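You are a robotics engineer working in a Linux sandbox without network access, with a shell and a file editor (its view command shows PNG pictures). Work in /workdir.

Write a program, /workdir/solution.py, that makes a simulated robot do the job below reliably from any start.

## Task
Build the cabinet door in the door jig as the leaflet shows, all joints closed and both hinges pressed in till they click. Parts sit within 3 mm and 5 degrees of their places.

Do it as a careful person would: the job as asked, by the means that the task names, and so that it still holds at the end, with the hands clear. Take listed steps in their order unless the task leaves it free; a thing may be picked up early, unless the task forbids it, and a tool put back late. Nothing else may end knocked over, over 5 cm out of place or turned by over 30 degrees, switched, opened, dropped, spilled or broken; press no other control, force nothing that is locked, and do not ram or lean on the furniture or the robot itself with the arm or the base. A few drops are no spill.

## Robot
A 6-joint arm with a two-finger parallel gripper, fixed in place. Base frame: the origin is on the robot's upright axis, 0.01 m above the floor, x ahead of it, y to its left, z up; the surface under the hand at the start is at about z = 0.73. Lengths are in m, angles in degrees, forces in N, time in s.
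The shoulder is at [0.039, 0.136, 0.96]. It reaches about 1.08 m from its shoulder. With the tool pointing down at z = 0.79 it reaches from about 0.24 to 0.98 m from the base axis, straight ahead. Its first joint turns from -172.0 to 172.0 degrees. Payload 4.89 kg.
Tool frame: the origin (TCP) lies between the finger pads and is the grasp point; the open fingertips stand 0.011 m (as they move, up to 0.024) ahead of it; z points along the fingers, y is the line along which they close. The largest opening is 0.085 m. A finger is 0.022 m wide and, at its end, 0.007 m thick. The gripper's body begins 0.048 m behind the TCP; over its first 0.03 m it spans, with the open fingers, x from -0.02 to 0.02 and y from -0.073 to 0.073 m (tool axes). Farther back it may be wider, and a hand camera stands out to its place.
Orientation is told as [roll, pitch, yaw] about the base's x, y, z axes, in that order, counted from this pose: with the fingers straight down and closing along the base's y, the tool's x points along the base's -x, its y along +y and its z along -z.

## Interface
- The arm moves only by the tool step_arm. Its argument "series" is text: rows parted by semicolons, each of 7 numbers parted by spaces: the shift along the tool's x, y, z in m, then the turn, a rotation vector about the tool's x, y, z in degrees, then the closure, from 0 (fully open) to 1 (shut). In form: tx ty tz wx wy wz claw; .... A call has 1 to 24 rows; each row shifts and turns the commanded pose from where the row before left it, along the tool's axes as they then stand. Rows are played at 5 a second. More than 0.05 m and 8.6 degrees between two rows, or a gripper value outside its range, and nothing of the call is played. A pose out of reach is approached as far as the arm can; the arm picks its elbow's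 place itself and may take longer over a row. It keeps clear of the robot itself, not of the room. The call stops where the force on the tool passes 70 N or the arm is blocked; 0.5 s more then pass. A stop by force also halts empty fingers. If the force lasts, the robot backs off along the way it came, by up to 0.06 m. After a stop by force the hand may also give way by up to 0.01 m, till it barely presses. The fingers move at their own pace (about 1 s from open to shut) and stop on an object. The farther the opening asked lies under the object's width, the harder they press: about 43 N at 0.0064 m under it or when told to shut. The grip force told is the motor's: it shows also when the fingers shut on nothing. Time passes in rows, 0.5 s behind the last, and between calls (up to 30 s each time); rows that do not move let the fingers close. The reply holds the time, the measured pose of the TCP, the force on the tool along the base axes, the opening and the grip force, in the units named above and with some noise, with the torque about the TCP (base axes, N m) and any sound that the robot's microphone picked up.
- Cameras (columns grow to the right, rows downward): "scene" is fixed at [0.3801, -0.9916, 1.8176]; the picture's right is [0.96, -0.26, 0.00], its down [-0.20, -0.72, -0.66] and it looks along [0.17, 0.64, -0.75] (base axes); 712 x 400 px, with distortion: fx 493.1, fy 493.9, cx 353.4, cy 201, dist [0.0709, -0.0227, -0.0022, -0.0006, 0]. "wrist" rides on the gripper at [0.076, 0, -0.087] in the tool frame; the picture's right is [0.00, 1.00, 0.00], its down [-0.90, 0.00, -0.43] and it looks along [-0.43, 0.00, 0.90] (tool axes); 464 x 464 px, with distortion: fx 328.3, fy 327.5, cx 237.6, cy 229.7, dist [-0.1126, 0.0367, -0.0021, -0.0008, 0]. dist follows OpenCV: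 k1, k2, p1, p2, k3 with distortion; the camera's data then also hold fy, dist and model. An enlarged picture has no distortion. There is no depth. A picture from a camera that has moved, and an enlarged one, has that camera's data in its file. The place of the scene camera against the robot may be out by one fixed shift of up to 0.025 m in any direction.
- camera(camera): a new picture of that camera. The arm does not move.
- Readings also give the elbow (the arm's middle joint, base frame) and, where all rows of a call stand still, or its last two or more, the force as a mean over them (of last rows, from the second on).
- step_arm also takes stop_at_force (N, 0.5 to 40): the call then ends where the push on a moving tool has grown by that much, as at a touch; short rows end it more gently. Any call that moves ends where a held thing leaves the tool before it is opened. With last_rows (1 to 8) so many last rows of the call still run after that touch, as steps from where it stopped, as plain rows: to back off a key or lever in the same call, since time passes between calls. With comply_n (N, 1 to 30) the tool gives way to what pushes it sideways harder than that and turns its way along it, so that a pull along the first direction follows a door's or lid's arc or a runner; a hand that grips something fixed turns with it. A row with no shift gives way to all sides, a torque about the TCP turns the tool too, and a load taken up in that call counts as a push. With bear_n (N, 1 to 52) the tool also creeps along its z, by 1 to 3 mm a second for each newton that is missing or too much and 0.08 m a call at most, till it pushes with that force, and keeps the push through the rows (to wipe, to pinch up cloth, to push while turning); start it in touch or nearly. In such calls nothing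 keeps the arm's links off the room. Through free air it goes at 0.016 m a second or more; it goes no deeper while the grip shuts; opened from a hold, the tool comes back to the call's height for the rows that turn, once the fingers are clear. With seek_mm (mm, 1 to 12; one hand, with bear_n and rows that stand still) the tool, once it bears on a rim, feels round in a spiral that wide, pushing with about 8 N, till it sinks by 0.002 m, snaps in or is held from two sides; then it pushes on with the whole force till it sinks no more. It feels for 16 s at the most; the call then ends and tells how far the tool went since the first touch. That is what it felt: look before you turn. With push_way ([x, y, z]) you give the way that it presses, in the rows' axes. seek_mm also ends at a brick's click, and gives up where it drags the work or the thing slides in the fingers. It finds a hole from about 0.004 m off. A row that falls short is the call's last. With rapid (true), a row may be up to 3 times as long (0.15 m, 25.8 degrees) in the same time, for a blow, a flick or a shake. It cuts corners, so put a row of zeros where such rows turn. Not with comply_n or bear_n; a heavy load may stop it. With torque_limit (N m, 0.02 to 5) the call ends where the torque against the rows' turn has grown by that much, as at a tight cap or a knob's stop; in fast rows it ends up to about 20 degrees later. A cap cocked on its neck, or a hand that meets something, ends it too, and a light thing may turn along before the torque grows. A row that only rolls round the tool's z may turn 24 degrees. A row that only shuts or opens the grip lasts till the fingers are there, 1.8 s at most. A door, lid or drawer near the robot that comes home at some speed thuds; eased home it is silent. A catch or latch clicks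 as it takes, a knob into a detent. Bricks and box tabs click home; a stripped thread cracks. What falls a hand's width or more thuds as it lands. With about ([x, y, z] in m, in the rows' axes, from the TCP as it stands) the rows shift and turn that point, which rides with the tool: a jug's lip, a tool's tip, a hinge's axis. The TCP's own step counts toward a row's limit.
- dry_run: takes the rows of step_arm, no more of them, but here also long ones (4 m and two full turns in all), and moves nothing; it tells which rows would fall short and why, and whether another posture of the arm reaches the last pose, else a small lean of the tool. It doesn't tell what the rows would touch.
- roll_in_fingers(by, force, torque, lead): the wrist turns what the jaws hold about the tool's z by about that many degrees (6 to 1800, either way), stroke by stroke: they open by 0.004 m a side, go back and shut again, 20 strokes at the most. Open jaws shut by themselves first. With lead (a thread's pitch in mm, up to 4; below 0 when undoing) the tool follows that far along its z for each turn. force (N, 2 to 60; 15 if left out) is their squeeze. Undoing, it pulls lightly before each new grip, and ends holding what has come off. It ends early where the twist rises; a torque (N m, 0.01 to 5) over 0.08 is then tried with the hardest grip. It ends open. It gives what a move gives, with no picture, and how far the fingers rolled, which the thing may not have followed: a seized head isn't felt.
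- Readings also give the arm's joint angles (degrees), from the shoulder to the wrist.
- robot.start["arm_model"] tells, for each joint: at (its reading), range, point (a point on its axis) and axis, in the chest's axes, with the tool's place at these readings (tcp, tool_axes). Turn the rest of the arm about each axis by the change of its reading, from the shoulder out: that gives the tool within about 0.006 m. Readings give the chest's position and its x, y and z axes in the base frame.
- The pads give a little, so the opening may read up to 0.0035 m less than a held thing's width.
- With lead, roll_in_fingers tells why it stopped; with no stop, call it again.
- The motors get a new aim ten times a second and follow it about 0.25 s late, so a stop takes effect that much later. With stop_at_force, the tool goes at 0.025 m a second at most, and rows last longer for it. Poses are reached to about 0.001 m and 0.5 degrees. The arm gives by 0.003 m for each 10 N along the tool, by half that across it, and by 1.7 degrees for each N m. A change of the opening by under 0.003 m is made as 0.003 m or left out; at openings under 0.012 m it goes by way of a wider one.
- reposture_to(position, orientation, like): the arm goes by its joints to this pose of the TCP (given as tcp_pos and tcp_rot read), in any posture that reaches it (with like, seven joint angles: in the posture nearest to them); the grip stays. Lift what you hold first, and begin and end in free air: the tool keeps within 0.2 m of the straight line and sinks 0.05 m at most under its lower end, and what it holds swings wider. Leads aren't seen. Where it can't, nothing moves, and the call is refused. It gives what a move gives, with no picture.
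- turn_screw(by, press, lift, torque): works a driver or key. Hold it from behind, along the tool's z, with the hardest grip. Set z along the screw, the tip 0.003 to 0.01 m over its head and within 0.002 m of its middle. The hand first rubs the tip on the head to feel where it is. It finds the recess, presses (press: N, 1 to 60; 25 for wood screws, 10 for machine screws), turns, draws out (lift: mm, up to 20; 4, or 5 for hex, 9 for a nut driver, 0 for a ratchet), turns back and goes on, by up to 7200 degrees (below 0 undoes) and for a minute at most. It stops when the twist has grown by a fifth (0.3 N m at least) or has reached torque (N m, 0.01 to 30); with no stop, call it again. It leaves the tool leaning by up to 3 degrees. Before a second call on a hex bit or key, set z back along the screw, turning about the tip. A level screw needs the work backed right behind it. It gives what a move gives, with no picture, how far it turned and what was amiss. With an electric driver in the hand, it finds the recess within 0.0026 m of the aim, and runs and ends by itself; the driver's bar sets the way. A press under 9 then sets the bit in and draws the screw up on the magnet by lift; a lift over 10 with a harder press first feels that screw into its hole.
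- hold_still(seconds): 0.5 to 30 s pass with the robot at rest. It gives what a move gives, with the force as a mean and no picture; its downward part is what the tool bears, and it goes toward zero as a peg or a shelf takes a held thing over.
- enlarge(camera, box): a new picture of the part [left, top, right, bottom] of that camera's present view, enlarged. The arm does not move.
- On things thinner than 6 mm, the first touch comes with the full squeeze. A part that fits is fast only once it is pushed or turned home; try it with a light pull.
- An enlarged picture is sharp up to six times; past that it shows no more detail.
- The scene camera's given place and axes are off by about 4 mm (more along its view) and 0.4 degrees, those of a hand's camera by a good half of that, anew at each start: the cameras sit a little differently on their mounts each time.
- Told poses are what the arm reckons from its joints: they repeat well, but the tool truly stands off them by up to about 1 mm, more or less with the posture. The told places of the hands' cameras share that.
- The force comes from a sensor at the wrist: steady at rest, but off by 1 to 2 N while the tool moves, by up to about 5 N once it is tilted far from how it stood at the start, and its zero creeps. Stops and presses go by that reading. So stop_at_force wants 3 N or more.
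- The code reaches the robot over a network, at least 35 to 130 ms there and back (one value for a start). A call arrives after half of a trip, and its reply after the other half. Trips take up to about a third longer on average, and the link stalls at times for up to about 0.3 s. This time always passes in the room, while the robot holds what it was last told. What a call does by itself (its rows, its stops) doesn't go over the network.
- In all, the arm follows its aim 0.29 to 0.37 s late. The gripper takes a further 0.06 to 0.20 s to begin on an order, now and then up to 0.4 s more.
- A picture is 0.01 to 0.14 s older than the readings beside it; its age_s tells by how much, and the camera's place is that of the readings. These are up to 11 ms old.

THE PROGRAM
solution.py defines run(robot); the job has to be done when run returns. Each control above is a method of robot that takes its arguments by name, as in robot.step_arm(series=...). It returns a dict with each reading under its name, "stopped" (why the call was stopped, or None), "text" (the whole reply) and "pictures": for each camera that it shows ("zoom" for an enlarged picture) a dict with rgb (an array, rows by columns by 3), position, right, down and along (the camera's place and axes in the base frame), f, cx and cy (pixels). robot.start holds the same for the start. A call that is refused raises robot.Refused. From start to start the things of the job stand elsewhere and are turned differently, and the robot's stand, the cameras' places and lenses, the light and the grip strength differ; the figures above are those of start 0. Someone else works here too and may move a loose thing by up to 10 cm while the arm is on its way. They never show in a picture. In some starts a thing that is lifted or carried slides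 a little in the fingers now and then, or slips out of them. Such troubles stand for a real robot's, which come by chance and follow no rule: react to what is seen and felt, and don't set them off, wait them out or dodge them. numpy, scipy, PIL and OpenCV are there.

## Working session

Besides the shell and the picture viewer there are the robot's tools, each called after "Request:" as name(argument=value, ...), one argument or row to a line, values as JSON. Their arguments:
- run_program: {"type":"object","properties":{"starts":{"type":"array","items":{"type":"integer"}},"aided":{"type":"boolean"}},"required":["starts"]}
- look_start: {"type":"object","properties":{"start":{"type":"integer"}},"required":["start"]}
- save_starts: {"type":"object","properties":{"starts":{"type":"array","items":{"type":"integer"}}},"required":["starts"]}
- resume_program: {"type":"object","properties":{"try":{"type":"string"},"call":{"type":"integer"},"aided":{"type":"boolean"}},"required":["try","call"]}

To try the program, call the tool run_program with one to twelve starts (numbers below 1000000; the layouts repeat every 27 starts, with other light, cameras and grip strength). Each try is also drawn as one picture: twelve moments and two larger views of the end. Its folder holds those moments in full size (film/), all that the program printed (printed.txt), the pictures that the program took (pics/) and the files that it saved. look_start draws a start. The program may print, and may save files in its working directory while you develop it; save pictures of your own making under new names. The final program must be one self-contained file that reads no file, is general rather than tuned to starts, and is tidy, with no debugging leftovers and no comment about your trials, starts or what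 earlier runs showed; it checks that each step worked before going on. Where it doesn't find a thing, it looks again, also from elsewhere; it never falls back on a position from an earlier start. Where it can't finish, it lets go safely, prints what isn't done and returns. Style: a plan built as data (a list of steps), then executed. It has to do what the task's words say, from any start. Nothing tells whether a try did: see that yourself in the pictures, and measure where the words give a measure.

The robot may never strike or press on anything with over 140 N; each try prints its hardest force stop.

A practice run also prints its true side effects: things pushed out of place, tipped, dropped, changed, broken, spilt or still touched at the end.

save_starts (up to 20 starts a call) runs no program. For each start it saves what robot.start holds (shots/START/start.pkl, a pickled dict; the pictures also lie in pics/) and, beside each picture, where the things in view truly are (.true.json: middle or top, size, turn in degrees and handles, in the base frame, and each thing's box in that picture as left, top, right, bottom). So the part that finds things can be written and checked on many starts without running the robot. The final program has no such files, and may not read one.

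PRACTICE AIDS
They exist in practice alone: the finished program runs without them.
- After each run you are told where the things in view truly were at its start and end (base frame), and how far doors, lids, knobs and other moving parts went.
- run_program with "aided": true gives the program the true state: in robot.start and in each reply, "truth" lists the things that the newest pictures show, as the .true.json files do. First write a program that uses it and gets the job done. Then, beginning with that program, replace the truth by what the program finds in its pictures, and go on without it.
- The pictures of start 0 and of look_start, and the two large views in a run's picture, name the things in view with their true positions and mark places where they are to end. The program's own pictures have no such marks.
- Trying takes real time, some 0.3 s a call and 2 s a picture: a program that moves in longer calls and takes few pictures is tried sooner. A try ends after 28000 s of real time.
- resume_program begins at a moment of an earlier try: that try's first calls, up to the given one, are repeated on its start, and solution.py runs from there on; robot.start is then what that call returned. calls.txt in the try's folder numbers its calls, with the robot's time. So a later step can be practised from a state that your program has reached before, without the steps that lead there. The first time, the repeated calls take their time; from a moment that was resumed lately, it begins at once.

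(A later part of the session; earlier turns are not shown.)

Request:
run_program(
  starts=[17,18,19,20,21,22,23,24,25,26],
  aided=false,
)

```text
start 17: the program ran to its end; ended at 1126 s after 719 calls; force stops 0; side effects: none; picture: runs/045_start17/film.png
truly, at the start (base frame, m): plain stile middle [0.689, -0.134, 0.759], turned 97.0 degrees; end rail middle [0.921, -0.006, 0.746], turned 108.0 degrees; end rail middle [0.788, 0.468, 0.744], turned 20.0 degrees; center rail middle [0.772, 0.386, 0.757], turned -180.0 degrees; door slat middle [0.584, -0.417, 0.764], turned -92.0 degrees; door slat middle [0.62, -0.42, 0.764], turned -92.0 degrees; door slat middle [0.656, -0.422, 0.764], turned -92.0 degrees; door slat middle [0.692, -0.421, 0.764], turned -92.0 degrees; door slat middle [0.728, -0.425, 0.764], turned -92.0 degrees; door slat middle [0.764, -0.422, 0.764], turned -92.0 degrees; door slat middle [0.8, -0.427, 0.764], turned -92.0 degrees; door slat middle [0.836, -0.43, 0.764], turned -92.0 degrees; hinge stile middle [0.559, -0.124, 0.744], turned -95.0 degrees; cup hinge middle [0.646, 0.263, 0.744], turned 118.0 degrees; cup hinge middle [0.692, 0.423, 0.744], turned 12.0 degrees; slat block middle [0.71, -0.423, 0.745], turned -92.0 degrees
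truly, at the end (base frame, m): plain stile middle [0.786, -0.081, 0.771], turned 85.0 degrees; end rail middle [0.802, 0.089, 0.868], turned -95.0 degrees; end rail middle [0.77, -0.25, 0.868], turned 85.0 degrees; center rail middle [0.786, -0.081, 0.868], turned 85.0 degrees; door slat middle [0.778, -0.163, 0.926], turned 84.0 degrees; door slat middle [0.778, -0.163, 0.887], turned 84.0 degrees; door slat middle [0.778, -0.163, 0.847], turned 85.0 degrees; door slat middle [0.778, -0.163, 0.808], turned 85.0 degrees; door slat middle [0.794, 0.001, 0.926], turned 84.0 degrees; door slat middle [0.794, 0.001, 0.887], turned 84.0 degrees; door slat middle [0.794, 0.002, 0.847], turned 84.0 degrees; door slat middle [0.794, 0.001, 0.808], turned 85.0 degrees; hinge stile middle [0.786, -0.081, 0.965], turned -96.0 degrees; cup hinge middle [0.76, 0.027, 0.968], turned -96.0 degrees; cup hinge middle [0.74, -0.182, 0.968], turned -96.0 degrees
The door is built.

start 18: the program ran to its end; ended at 1467 s after 931 calls; force stops 0; side effects: none; picture: runs/045_start18/film.png
truly, at the start (base frame, m): plain stile middle [0.756, -0.188, 0.767], turned -91.0 degrees; end rail middle [0.946, -0.102, 0.751], turned 168.0 degrees; end rail middle [0.882, -0.029, 0.759], turned 0.0 degrees; center rail middle [0.779, 0.178, 0.775], turned -135.0 degrees; door slat middle [0.648, -0.573, 0.771], turned -84.0 degrees; door slat middle [0.684, -0.57, 0.771], turned -84.0 degrees; door slat middle [0.72, -0.567, 0.771], turned -84.0 degrees; door slat middle [0.756, -0.561, 0.771], turned -84.0 degrees; door slat middle [0.792, -0.56, 0.771], turned -84.0 degrees; door slat middle [0.827, -0.552, 0.771], turned -84.0 degrees; door slat middle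 [0.863, -0.552, 0.771], turned -84.0 degrees; door slat middle [0.899, -0.55, 0.771], turned -84.0 degrees; hinge stile middle [0.666, -0.185, 0.751], turned 90.0 degrees; cup hinge middle [0.858, 0.232, 0.752], turned 93.0 degrees; cup hinge middle [0.68, 0.292, 0.752], turned -72.0 degrees; rail block middle [0.78, 0.113, 0.758], turned -90.0 degrees
truly, at the end (base frame, m): plain stile middle [0.816, -0.181, 0.779], turned 88.0 degrees; end rail middle [0.809, -0.351, 0.876], turned 88.0 degrees; end rail middle [0.823, -0.011, 0.876], turned -92.0 degrees; center rail middle [0.816, -0.181, 0.876], turned -92.0 degrees; door slat middle [0.812, -0.264, 0.934], turned -93.0 degrees; door slat middle [0.813, -0.264, 0.894], turned -93.0 degrees; door slat middle [0.813, -0.264, 0.855], turned -92.0 degrees; door slat middle [0.812, -0.263, 0.815], turned -92.0 degrees; door slat middle [0.819, -0.099, 0.934], turned -93.0 degrees; door slat middle [0.819, -0.099, 0.894], turned -93.0 degrees; door slat middle [0.819, -0.099, 0.855], turned -92.0 degrees; door slat middle [0.819, -0.098, 0.815], turned -92.0 degrees; hinge stile middle [0.815, -0.182, 0.973], turned -92.0 degrees; cup hinge middle [0.784, -0.075, 0.976], turned -92.0 degrees; cup hinge middle [0.775, -0.285, 0.976], turned -92.0 degrees
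fit the left rail: the rail was held with its groove outward
fit the left slat 1: the slat slipped out of the fingers
fit the left slat 1: the slat slipped out of the fingers
The door is built.

start 19: the program ran to its end; ended at 1165 s after 735 calls; force stops 0; side effects: none; picture: runs/045_start19/film.png
truly, at the start (base frame, m): plain stile middle [0.965, 0.026, 0.771], turned 86.0 degrees; end rail middle [0.601, 0.284, 0.756], turned 48.0 degrees; end rail middle [0.929, 0.162, 0.756], turned 176.0 degrees; center rail middle [0.871, 0.408, 0.756], turned 74.0 degrees; door slat middle [0.741, -0.29, 0.776], turned -108.0 degrees; door slat middle [0.775, -0.302, 0.776], turned -108.0 degrees; door slat middle [0.809, -0.313, 0.776], turned -108.0 degrees; door slat middle [0.844, -0.322, 0.776], turned -108.0 degrees; door slat middle [0.877, -0.336, 0.776], turned -108.0 degrees; door slat middle [0.913, -0.343, 0.776], turned -108.0 degrees; door slat middle [0.946, -0.357, 0.776], turned -108.0 degrees; door slat middle [0.98, -0.37, 0.776], turned -108.0 degrees; hinge stile middle [0.682, -0.018, 0.756], turned -66.0 degrees; cup hinge middle [0.839, 0.483, 0.756], turned -106.0 degrees; cup hinge middle [0.734, 0.543, 0.756], turned -131.0 degrees
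truly, at the end (base frame, m): plain stile middle [0.851, 0.031, 0.783], turned 97.0 degrees; end rail middle [0.83, 0.2, 0.88], turned -83.0 degrees; end rail middle [0.871, -0.138, 0.88], turned 97.0 degrees; center rail middle [0.851, 0.031, 0.88], turned -83.0 degrees; door slat middle [0.861, -0.051, 0.938], turned 97.0 degrees; door slat middle [0.861, -0.051, 0.899], turned 97.0 degrees; door slat middle [0.861, -0.051, 0.859], turned 97.0 degrees; door slat middle [0.861, -0.051, 0.82], turned 97.0 degrees; door slat middle [0.841, 0.113, 0.938], turned 97.0 degrees; door slat middle [0.841, 0.113, 0.899], turned 97.0 degrees; door slat middle [0.841, 0.113, 0.859], turned 97.0 degrees; door slat middle [0.841, 0.113, 0.82], turned 97.0 degrees; hinge stile middle [0.851, 0.031, 0.977], turned -83.0 degrees; cup hinge middle [0.802, 0.131, 0.98], turned -83.0 degrees; cup hinge middle [0.827, -0.077, 0.98], turned -83.0 degrees
The door is built.

start 20: the program ran to its end; ended at 561 s after 221 calls; force stops 0; side effects: none; picture: runs/045_start20/film.png
truly, at the start (base frame, m): plain stile middle [0.734, -0.071, 0.76], turned -90.0 degrees; end rail middle [0.9, 0.104, 0.744], turned -3.0 degrees; end rail middle [0.959, 0.015, 0.744], turned 144.0 degrees; center rail middle [0.839, -0.055, 0.767], turned 14.0 degrees; door slat middle [0.715, -0.418, 0.764], turned -70.0 degrees; door slat middle [0.749, -0.407, 0.764], turned -70.0 degrees; door slat middle [0.783, -0.396, 0.764], turned -70.0 degrees; door slat middle [0.816, -0.382, 0.764], turned -70.0 degrees; door slat middle [0.851, -0.373, 0.764], turned -70.0 degrees; door slat middle [0.884, -0.356, 0.764], turned -70.0 degrees; door slat middle [0.919,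 -0.347, 0.764], turned -70.0 degrees; door slat middle [0.953, -0.337, 0.764], turned -70.0 degrees; hinge stile middle [0.601, -0.09, 0.744], turned -100.0 degrees; cup hinge middle [0.926, 0.362, 0.745], turned -95.0 degrees; cup hinge middle [0.817, 0.396, 0.745], turned -26.0 degrees; rail block middle [0.762, 0.23, 0.751], turned -87.0 degrees
truly, at the end (base frame, m): plain stile middle [0.734, -0.071, 0.76], turned -90.0 degrees; end rail middle [0.9, 0.104, 0.744], turned -3.0 degrees; end rail middle [0.959, 0.015, 0.744], turned 144.0 degrees; center rail middle [0.839, -0.055, 0.767], turned 14.0 degrees; door slat middle [0.715, -0.418, 0.764], turned -70.0 degrees; door slat middle [0.749, -0.407, 0.764], turned -70.0 degrees; door slat middle [0.783, -0.396, 0.764], turned -70.0 degrees; door slat middle [0.816, -0.382, 0.764], turned -70.0 degrees; door slat middle [0.851, -0.373, 0.764], turned -70.0 degrees; door slat middle [0.884, -0.356, 0.764], turned -70.0 degrees; door slat middle [0.919, -0.347, 0.764], turned -70.0 degrees; door slat middle [0.953, -0.337, 0.764], turned -70.0 degrees; hinge stile middle [0.601, -0.09, 0.744], turned -100.0 degrees; cup hinge middle [0.926, 0.362, 0.745], turned -95.0 degrees; cup hinge middle [0.817, 0.396, 0.745], turned -26.0 degrees
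find the jig and the parts: not found: center rail
fit the plain stile: the center rail is not where it was
fit the plain stile: not found again: slat
Not done: fit the plain stile; fit the center rail; fit the left rail; fit the right rail; fit the left slat 1; fit the left slat 2; fit the left slat 3; fit the left slat 4; fit the right slat 1; fit the right slat 2; fit the right slat 3; fit the right slat 4; fit the hinge stile; fit the right hinge; fit the left hinge; check the door; take the hand away

start 21: the program ran to its end; ended at 1081 s after 688 calls; force stops 0; side effects: none; picture: runs/045_start21/film.png
truly, at the start (base frame, m): plain stile middle [0.642, -0.054, 0.768], turned 99.0 degrees; end rail middle [0.717, 0.157, 0.753], turned 88.0 degrees; end rail middle [0.823, 0.336, 0.753], turned 114.0 degrees; center rail middle [0.515, 0.32, 0.753], turned -153.0 degrees; door slat middle [0.577, -0.523, 0.773], turned -71.0 degrees; door slat middle [0.612, -0.512, 0.773], turned -71.0 degrees; door slat middle [0.646, -0.502, 0.773], turned -71.0 degrees; door slat middle [0.679, -0.488, 0.773], turned -71.0 degrees; door slat middle [0.714, -0.479, 0.773], turned -71.0 degrees; door slat middle [0.747, -0.463, 0.773], turned -71.0 degrees; door slat middle [0.782, -0.454, 0.773], turned -71.0 degrees; door slat middle [0.817, -0.444, 0.773], turned -71.0 degrees; hinge stile middle [0.556, -0.086, 0.753], turned -90.0 degrees; cup hinge middle [0.816, 0.074, 0.759], turned -89.0 degrees; cup hinge middle [0.69, 0.42, 0.753], turned -89.0 degrees; rail block middle [0.716, 0.235, 0.759], turned -95.0 degrees
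truly, at the end (base frame, m): plain stile middle [0.747, -0.116, 0.78], turned -90.0 degrees; end rail middle [0.747, -0.287, 0.877], turned 90.0 degrees; end rail middle [0.747, 0.054, 0.877], turned -90.0 degrees; center rail middle [0.747, -0.116, 0.877], turned -90.0 degrees; door slat middle [0.747, -0.199, 0.936], turned -91.0 degrees; door slat middle [0.747, -0.199, 0.896], turned -90.0 degrees; door slat middle [0.747, -0.199, 0.857], turned -90.0 degrees; door slat middle [0.747, -0.199, 0.817], turned -90.0 degrees; door slat middle [0.747, -0.034, 0.936], turned -91.0 degrees; door slat middle [0.747, -0.033, 0.896], turned -90.0 degrees; door slat middle [0.747, -0.034, 0.857], turned -90.0 degrees; door slat middle [0.747, -0.034, 0.817], turned -90.0 degrees; hinge stile middle [0.747, -0.116, 0.975], turned -90.0 degrees; cup hinge middle [0.71, -0.221, 0.977], turned -90.0 degrees; cup hinge middle [0.711, -0.011, 0.977], turned -90.0 degrees
The door is built.

start 22: the program ran to its end; ended at 1436 s after 883 calls; force stops 0; side effects: none; picture: runs/045_start22/film.png
truly, at the start (base frame, m): plain stile middle [0.63, -0.062, 0.766], turned -92.0 degrees; end rail middle [0.587, 0.203, 0.775], turned -128.0 degrees; end rail middle [0.75, -0.072, 0.763], turned 53.0 degrees; center rail middle [0.507, 0.067, 0.751], turned 169.0 degrees; door slat middle [0.683, -0.452, 0.771], turned -73.0 degrees; door slat middle [0.718, -0.442, 0.771], turned -73.0 degrees; door slat middle [0.753, -0.433, 0.771], turned -73.0 degrees; door slat middle [0.787, -0.42, 0.771], turned -73.0 degrees; door slat middle [0.822, -0.413, 0.771], turned -73.0 degrees; door slat middle [0.855, -0.398, 0.771], turned -73.0 degrees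; door slat middle [0.891, -0.391, 0.771], turned -73.0 degrees; door slat middle [0.926, -0.382, 0.771], turned -73.0 degrees; hinge stile middle [0.562, -0.056, 0.751], turned -91.0 degrees; cup hinge middle [0.741, 0.341, 0.751], turned -94.0 degrees; cup hinge middle [0.871, 0.046, 0.751], turned 86.0 degrees; rail block middle [0.721, 0.215, 0.757], turned -92.0 degrees
truly, at the end (base frame, m): plain stile middle [0.758, -0.086, 0.778], turned 88.0 degrees; end rail middle [0.751, -0.256, 0.875], turned 88.0 degrees; end rail middle [0.765, 0.084, 0.875], turned -92.0 degrees; center rail middle [0.758, -0.086, 0.875], turned -92.0 degrees; door slat middle [0.755, -0.168, 0.933], turned -93.0 degrees; door slat middle [0.755, -0.169, 0.894], turned -93.0 degrees; door slat middle [0.755, -0.168, 0.854], turned -93.0 degrees; door slat middle [0.754, -0.168, 0.815], turned -92.0 degrees; door slat middle [0.761, -0.004, 0.933], turned 87.0 degrees; door slat middle [0.761, -0.004, 0.894], turned -93.0 degrees; door slat middle [0.761, -0.003, 0.854], turned -92.0 degrees; door slat middle [0.761, -0.004, 0.815], turned 88.0 degrees; hinge stile middle [0.758, -0.086, 0.972], turned -92.0 degrees; cup hinge middle [0.726, 0.02, 0.975], turned -92.0 degrees; cup hinge middle [0.717, -0.189, 0.975], turned -92.0 degrees
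fit the right rail: the end rail is not where it was
fit the left slat 4: the slat slipped out of the fingers
The door is built.

start 23: the program ran to its end; ended at 1417 s after 921 calls; force stops 0; side effects: none; picture: runs/045_start23/film.png
truly, at the start (base frame, m): plain stile middle [0.726, -0.044, 0.767], turned -88.0 degrees; end rail middle [0.814, 0.001, 0.764], turned -140.0 degrees; end rail middle [0.912, 0.315, 0.752], turned 148.0 degrees; center rail middle [0.934, 0.105, 0.752], turned 6.0 degrees; door slat middle [0.667, -0.355, 0.772], turned -90.0 degrees; door slat middle [0.703, -0.356, 0.772], turned -90.0 degrees; door slat middle [0.739, -0.357, 0.772], turned -90.0 degrees; door slat middle [0.775, -0.355, 0.772], turned -90.0 degrees; door slat middle [0.811, -0.358, 0.772], turned -90.0 degrees; door slat middle [0.847, -0.354, 0.772], turned -90.0 degrees; door slat middle [0.883, -0.357, 0.772], turned -90.0 degrees; door slat middle [0.919, -0.359, 0.772], turned -90.0 degrees; hinge stile middle [0.657, -0.061, 0.752], turned -85.0 degrees; cup hinge middle [0.684, 0.457, 0.752], turned -63.0 degrees; cup hinge middle [0.811, 0.452, 0.752], turned 105.0 degrees; slat block middle [0.793, -0.357, 0.753], turned -90.0 degrees
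truly, at the end (base frame, m): plain stile middle [0.84, 0.001, 0.779], turned -84.0 degrees; end rail middle [0.857, -0.168, 0.876], turned 96.0 degrees; end rail middle [0.824, 0.17, 0.876], turned -84.0 degrees; center rail middle [0.84, 0.001, 0.876], turned 96.0 degrees; door slat middle [0.848, -0.081, 0.934], turned -85.0 degrees; door slat middle [0.848, -0.081, 0.895], turned -85.0 degrees; door slat middle [0.848, -0.081, 0.855], turned 96.0 degrees; door slat middle [0.848, -0.081, 0.816], turned -84.0 degrees; door slat middle [0.832, 0.083, 0.934], turned -85.0 degrees; door slat middle [0.832, 0.082, 0.895], turned -85.0 degrees; door slat middle [0.832, 0.082, 0.855], turned -84.0 degrees; door slat middle [0.832, 0.083, 0.816], turned -84.0 degrees; hinge stile middle [0.84, 0.001, 0.973], turned -84.0 degrees; cup hinge middle [0.814, -0.107, 0.976], turned -84.0 degrees; cup hinge middle [0.794, 0.102, 0.976], turned -84.0 degrees
fit the right slat 2: the slat slipped out of the fingers
fit the right hinge: the cup hinge slipped out of the fingers
fit the left hinge: the fingers missed the cup hinge
fit the left hinge: the cup hinge is not where it was
The door is built.

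start 24: the program ran to its end; ended at 1865 s after 1133 calls; force stops 0; side effects: none; picture: runs/045_start24/film.png
truly, at the start (base frame, m): plain stile middle [0.737, -0.001, 0.767], turned -94.0 degrees; end rail middle [0.877, -0.018, 0.763], turned 110.0 degrees; end rail middle [0.947, 0.371, 0.751], turned 86.0 degrees; center rail middle [0.971, -0.074, 0.751], turned -26.0 degrees; door slat middle [0.651, -0.345, 0.771], turned -98.0 degrees; door slat middle [0.686, -0.351, 0.771], turned -98.0 degrees; door slat middle [0.722, -0.357, 0.771], turned -98.0 degrees; door slat middle [0.757, -0.36, 0.771], turned -98.0 degrees; door slat middle [0.793, -0.368, 0.771], turned -98.0 degrees; door slat middle [0.829, -0.369, 0.771], turned -98.0 degrees; door slat middle [0.864, -0.378, 0.771], turned -98.0 degrees; door slat middle [0.899, -0.384, 0.771], turned -98.0 degrees; hinge stile middle [0.639, -0.058, 0.751], turned -93.0 degrees; cup hinge middle [0.881, 0.444, 0.752], turned 20.0 degrees; cup hinge middle [0.769, 0.421, 0.752], turned 98.0 degrees
truly, at the end (base frame, m): plain stile middle [0.853, -0.023, 0.779], turned -89.0 degrees; end rail middle [0.851, 0.146, 0.876], turned -89.0 degrees; end rail middle [0.855, -0.194, 0.876], turned 91.0 degrees; center rail middle [0.853, -0.024, 0.876], turned 91.0 degrees; door slat middle [0.854, -0.107, 0.934], turned 90.0 degrees; door slat middle [0.854, -0.107, 0.894], turned 90.0 degrees; door slat middle [0.854, -0.107, 0.855], turned 91.0 degrees; door slat middle [0.854, -0.107, 0.815], turned 91.0 degrees; door slat middle [0.852, 0.059, 0.934], turned 90.0 degrees; door slat middle [0.852, 0.058, 0.894], turned 90.0 degrees; door slat middle [0.852,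 0.058, 0.855], turned 91.0 degrees; door slat middle [0.852, 0.058, 0.815], turned 91.0 degrees; hinge stile middle [0.853, -0.023, 0.973], turned -89.0 degrees; cup hinge middle [0.816, 0.081, 0.976], turned -89.0 degrees; cup hinge middle [0.818, -0.129, 0.976], turned -89.0 degrees
fit the left slat 1: the slat slipped out of the fingers
fit the right hinge: the cup hinge is not seen under the fingers
fit the right hinge: the cup hinge is not where it was
fit the right hinge: the cup hinge is not where it was
fit the right hinge: the cup hinge slipped out of the fingers
fit the left hinge: the cup hinge is not where it was
The door is built.

start 25: the program ran to its end; ended at 1094 s after 745 calls; force stops 0; side effects: none; picture: runs/045_start25/film.png
truly, at the start (base frame, m): plain stile middle [0.619, 0.016, 0.759], turned 89.0 degrees; end rail middle [0.457, 0.391, 0.744], turned 128.0 degrees; end rail middle [0.494, 0.232, 0.744], turned 73.0 degrees; center rail middle [0.801, 0.151, 0.744], turned 24.0 degrees; door slat middle [0.524, -0.338, 0.764], turned -89.0 degrees; door slat middle [0.56, -0.338, 0.764], turned -89.0 degrees; door slat middle [0.596, -0.339, 0.764], turned -89.0 degrees; door slat middle [0.632, -0.336, 0.764], turned -89.0 degrees; door slat middle [0.668, -0.338, 0.764], turned -89.0 degrees; door slat middle [0.704, -0.332, 0.764], turned -89.0 degrees; door slat middle [0.74, -0.335, 0.764], turned -89.0 degrees; door slat middle [0.776, -0.336, 0.764], turned -89.0 degrees; hinge stile middle [0.521, -0.009, 0.744], turned 98.0 degrees; cup hinge middle [0.584, 0.456, 0.744], turned 39.0 degrees; cup hinge middle [0.844, 0.207, 0.744], turned -130.0 degrees; slat block middle [0.65, -0.337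, 0.745], turned -89.0 degrees
truly, at the end (base frame, m): plain stile middle [0.711, -0.001, 0.771], turned 91.0 degrees; end rail middle [0.715, -0.171, 0.868], turned 91.0 degrees; end rail middle [0.708, 0.169, 0.868], turned -89.0 degrees; center rail middle [0.711, -0.001, 0.868], turned 91.0 degrees; door slat middle [0.713, -0.084, 0.927], turned -89.0 degrees; door slat middle [0.713, -0.084, 0.887], turned -89.0 degrees; door slat middle [0.713, -0.084, 0.848], turned -89.0 degrees; door slat middle [0.713, -0.084, 0.808], turned -89.0 degrees; door slat middle [0.71, 0.081, 0.927], turned -89.0 degrees; door slat middle [0.71, 0.081, 0.887], turned -89.0 degrees; door slat middle [0.709, 0.081, 0.848], turned -89.0 degrees; door slat middle [0.709, 0.081, 0.808], turned -89.0 degrees; hinge stile middle [0.711, 0.0, 0.965], turned -89.0 degrees; cup hinge middle [0.673, 0.104, 0.969], turned -89.0 degrees; cup hinge middle [0.678, -0.106, 0.969], turned -89.0 degrees
fit the left hinge: the cup hinge is not where it was
The door is built.

start 26: the program ran to its end; ended at 1196 s after 756 calls; force stops 0; side effects: none; picture: runs/045_start26/film.png
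truly, at the start (base frame, m): plain stile middle [0.622, -0.053, 0.772], turned -88.0 degrees; end rail middle [0.574, 0.467, 0.756], turned 168.0 degrees; end rail middle [0.727, 0.194, 0.768], turned -90.0 degrees; center rail middle [0.656, 0.126, 0.756], turned 174.0 degrees; door slat middle [0.598, -0.358, 0.777], turned -111.0 degrees; door slat middle [0.631, -0.372, 0.777], turned -111.0 degrees; door slat middle [0.664, -0.386, 0.777], turned -111.0 degrees; door slat middle [0.699, -0.397, 0.777], turned -111.0 degrees; door slat middle [0.731, -0.413, 0.777], turned -111.0 degrees; door slat middle [0.766, -0.422, 0.777], turned -111.0 degrees; door slat middle [0.799, -0.438, 0.777], turned -111.0 degrees; door slat middle [0.832, -0.452, 0.777], turned -111.0 degrees; hinge stile middle [0.542, 0.0, 0.756], turned 86.0 degrees; cup hinge middle [0.632, 0.425, 0.757], turned 5.0 degrees; cup hinge middle [0.506, 0.336, 0.757], turned 139.0 degrees; rail block middle [0.686, 0.278, 0.763], turned -90.0 degrees
truly, at the end (base frame, m): plain stile middle [0.718, -0.052, 0.784], turned 88.0 degrees; end rail middle [0.711, -0.222, 0.881], turned 88.0 degrees; end rail middle [0.725, 0.118, 0.881], turned -92.0 degrees; center rail middle [0.718, -0.052, 0.881], turned 88.0 degrees; door slat middle [0.715, -0.135, 0.939], turned -93.0 degrees; door slat middle [0.715, -0.135, 0.9], turned -93.0 degrees; door slat middle [0.715, -0.135, 0.86], turned -92.0 degrees; door slat middle [0.715, -0.136, 0.821], turned -92.0 degrees; door slat middle [0.722, 0.03, 0.939], turned -93.0 degrees; door slat middle [0.722, 0.03, 0.9], turned -93.0 degrees; door slat middle [0.722, 0.03, 0.86], turned -93.0 degrees; door slat middle [0.721, 0.031, 0.821], turned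 -92.0 degrees; hinge stile middle [0.718, -0.052, 0.978], turned -92.0 degrees; cup hinge middle [0.677, -0.156, 0.981], turned -92.0 degrees; cup hinge middle [0.686, 0.054, 0.981], turned -92.0 degrees
fit the hinge stile: the hinge stile slipped out of the fingers
The door is built.
```

View /workdir/runs/045_start20/film.png

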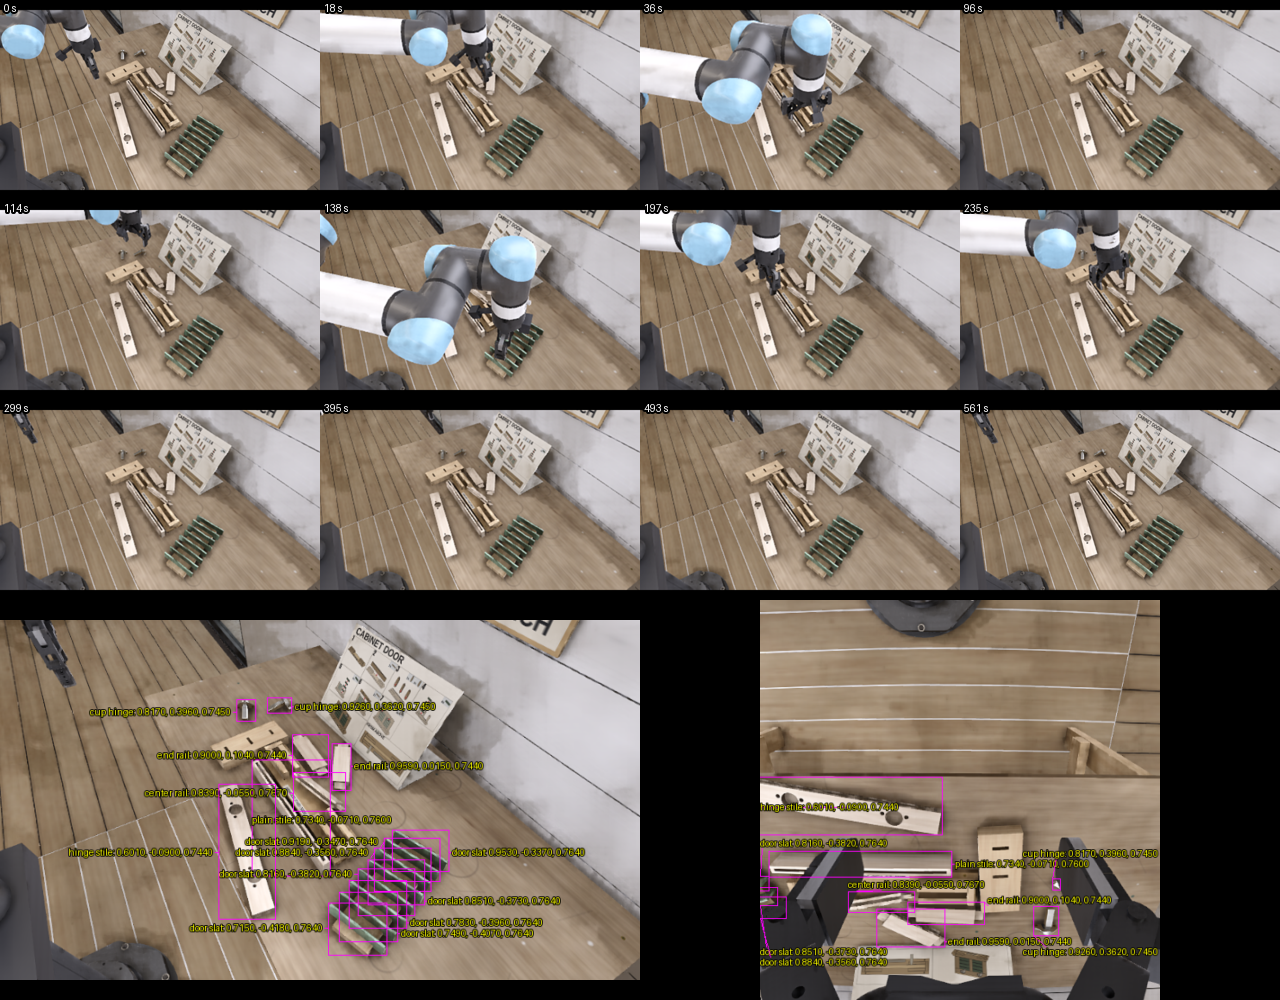

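```bash
cd /workdir && cp -r src bak/045 && cp solution.py bak/solution_045.py && cat src/f_find.py && ls runs/045_start20/pics | head -30 && ls runs/045_start20/pics | wc -l
```

```text
class Evidence:
    """Edges and colours of several views, gathered in level layers over a patch of the bench."""

    CELL, LAYER, DIRECTIONS = 2.5 * MM, 6 * MM, 12

    def __init__(self, eye, views, low, high, level, depth=13):
        self.low, self.level, self.taken = np.asarray(low, float), level, []
        self.size = np.ceil((np.asarray(high) - low) / self.CELL).astype(int)
        self.layers = np.array([self._layer(eye, views, level + i * self.LAYER) for i in range(depth)])

    def _layer(self, eye, views, height):
        total = np.zeros((self.size[1], self.size[0], 7), np.float32)
        for view in views:
            T = inv(eye.camera(view)) @ shift(*self.low, height)
            lens = np.array([[view.f, 0, view.centre[0]], [0, view.f, view.centre[1]], [0, 0, 1]])
            mapping = lens @ (T[:3, [0, 1, 3]] * [self.CELL, self.CELL, 1])
            flags = cv2.INTER_LINEAR | cv2.WARP_INVERSE_MAP
            tones, colours, clear = (cv2.warpPerspective(image, mapping, tuple(self.size), flags=flags)
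                                     for image in (view.tones, view.colours, view.clear.astype(np.float32)))
            dx, dy = cv2.Sobel(tones, -1, 1, 0, scale=0.25), cv2.Sobel(tones, -1, 0, 1, scale=0.25)
            ones = np.ones((1, 3), np.float32)
            cosine, sine = cv2.transform(dx * dx - dy * dy, ones), cv2.transform(2 * dx * dy, ones)
            strength = cv2.magnitude(cosine, sine) + 0.09 ** 2
            clear = cv2.erode(clear, None)
            total += cv2.merge([cosine / strength, sine / strength, colours, np.ones_like(clear)]) * clear[..., None]
        cosine, sine, *colours, _ = cv2.split(total / (total[..., 6:] + 0.3))
        angles = 2 * np.pi * np.arange(self.DIRECTIONS, dtype=np.float32) / self.DIRECTIONS
        edges = [cosine * np.cos(a) + sine * np.sin(a) for a in angles]
        edges = [(edge + cv2.dilate(edge, None)) / 2 for edge in edges]
        return (np.clip(edges + colours, 0, 1) * 255).astype(np.uint8)

    def erase(self, thing):
        """Take out the edges and the colour that a found thing accounts for; others may still lie under it."""
        self.taken.append((thing.shape.solids, thing.pose))
        mask = np.zeros(self.layers.shape[2:], np.uint8)
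        for solid in thing.shape.solids:
            cells = (apply(thing.pose, solid.corners)[:, :2] - self.low) / self.CELL
            cv2.fillConvexPoly(mask, cv2.convexHull(cells.round().astype(np.int32)), 1)
        covered = cv2.dilate(mask, None) > 0
        if thing.shape is not JIG:
            self.layers[:, :self.DIRECTIONS, covered] = 55
        self.layers[:, self.DIRECTIONS + thing.shape.colour, covered] = 100

    def _pattern(self, shape, posture):
        """Edge points (as many lengthwise as crosswise), their directions and skin points, as seen from above."""
        eye = apply(inv(posture), 10 * Z)
        top = len(self.layers) - 0.5

        def in_sight(points, wanted):
            in_layers = apply(posture, points)[:, 2] < top * self.LAYER
            return np.flatnonzero(wanted & in_layers & ~shape.hides(eye, points))

        up = posture[2, :3]
        facing = shape.normals @ up > 0.05
        flat = np.abs(shape.tangents @ up) < 0.6
        plain = in_sight(shape.points, ((facing[0] != facing[1]) | (facing[0] & shape.sharp)) & flat)
        kinds = [plain[shape.lengthwise[plain] == kind] for kind in (True, False)]
        edges = np.concatenate([evenly(kind if len(kind) else plain, 32) for kind in kinds])
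        skin = evenly(in_sight(shape.skin, shape.skin_normals @ up > 0.5), 24)
        tangents = shape.tangents[edges] @ posture[:3, :3].T
        return apply(posture, shape.points[edges]), heading(tangents.T) + 90, apply(posture, shape.skin[skin])

    def _mean(self, points, channel, cells):
        """For each cell, the mean evidence at these points about it."""
        _, channels, rows, columns = self.layers.shape
        x, y, layer = (points / [self.CELL, self.CELL, self.LAYER]).round().astype(int).T
        offsets = ((layer * channels + channel) * rows + y) * columns + x
        return self.layers.ravel().take(offsets[:, None] + cells, mode="clip").mean(0) / 255

    def guesses(self, shape, count, postures, yaws=(0, 360)):
        """The likeliest poses of the shape, well apart from each other."""
        columns, colour = self.size[0], self.DIRECTIONS + shape.colour
        found = []
        for posture in postures:
            edges, normals, skin = self._pattern(shape, posture)
            anchor = skin[np.linalg.norm(skin - skin.mean(0), axis=1).argmin()]
            coloured = (self.layers[round(anchor[2] / self.LAYER), colour] > 100).astype(np.uint8)
            cells = np.flatnonzero(cv2.dilate(coloured, None, iterations=12))
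            cells = cells[(cells // columns + cells % columns) % 2 == 0]
            for yaw in np.arange(*yaws, min(7, np.degrees(2 * self.CELL / shape.radius))):
                T = turn(Z, yaw) @ shift(-anchor[0], -anchor[1])
                turned_edges, turned_skin = apply(T, edges), apply(T, skin)
                direction = ((normals + yaw) / 180 * self.DIRECTIONS).round().astype(int) % self.DIRECTIONS
                likely = cells[self._mean(turned_skin[::3], colour, cells) > 0.2]
                likely = likely[np.argsort(-self._mean(turned_edges[::4], direction[::4], likely))[:300]]
                scores = np.sqrt(self._mean(turned_edges[:32], direction[:32], likely)
                                 * self._mean(turned_edges[32:], direction[32:], likely)
                                 * self._mean(turned_skin, colour, likely))
                for i in np.argsort(-scores)[:6]:
                    place = self.low + np.array([likely[i] % columns, likely[i] // columns]) * self.CELL
                    found.append((scores[i], shift(*place, self.level) @ T @ posture))
        kept, taken = [], boxes(*self.taken) if self.taken else None
        for _, T in sorted(found, key=lambda item: -item[0])[:2500]:
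            middle = apply(T, shape.middle)
            rivals = [other for other in kept if np.linalg.norm(apply(other, shape.middle) - middle) < 0.03]
            reached = np.linalg.norm(T[:2, 3]) < (1.27 if shape is LEAFLET else 1.15)
            if reached and len(rivals) < 4 and all(mismatch(shape, T, other) > 10 * MM for other in rivals):
                if taken is None or box_gap(boxes((shape.solids[:3], T)), taken) > -overlap_allowed(shape) - 4 * MM:
                    kept.append(T)
            if len(kept) == count:
                break
        return kept


def overlap_allowed(shape):
    """How deep the boxes of a thing may seem to lie in those of others."""
    return (14 if shape in (HINGE, LEAFLET, SLAT, SLAT_BLOCK) else 4) * MM


def mismatch(shape, A, B):
    """How far the shape's corners lie apart between two poses, twins counting as the same."""
    return min(np.linalg.norm(apply(A @ twin, shape.corners) - apply(B, shape.corners), axis=1).max()
               for twin in shape.twins)


000_scene.json
000_scene.png
000_wrist.json
000_wrist.png
002_zoom.json
002_zoom.png
005_zoom.json
005_zoom.png
007_zoom.json
007_zoom.png
010_zoom.json
010_zoom.png
012_zoom.json
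012_zoom.png
015_zoom.json
015_zoom.png
017_zoom.json
017_zoom.png
020_zoom.json
020_zoom.png
022_zoom.json
022_zoom.png
025_zoom.json
025_zoom.png
027_zoom.json
027_zoom.png
030_zoom.json
030_zoom.png
034_zoom.json
034_zoom.png
226
```

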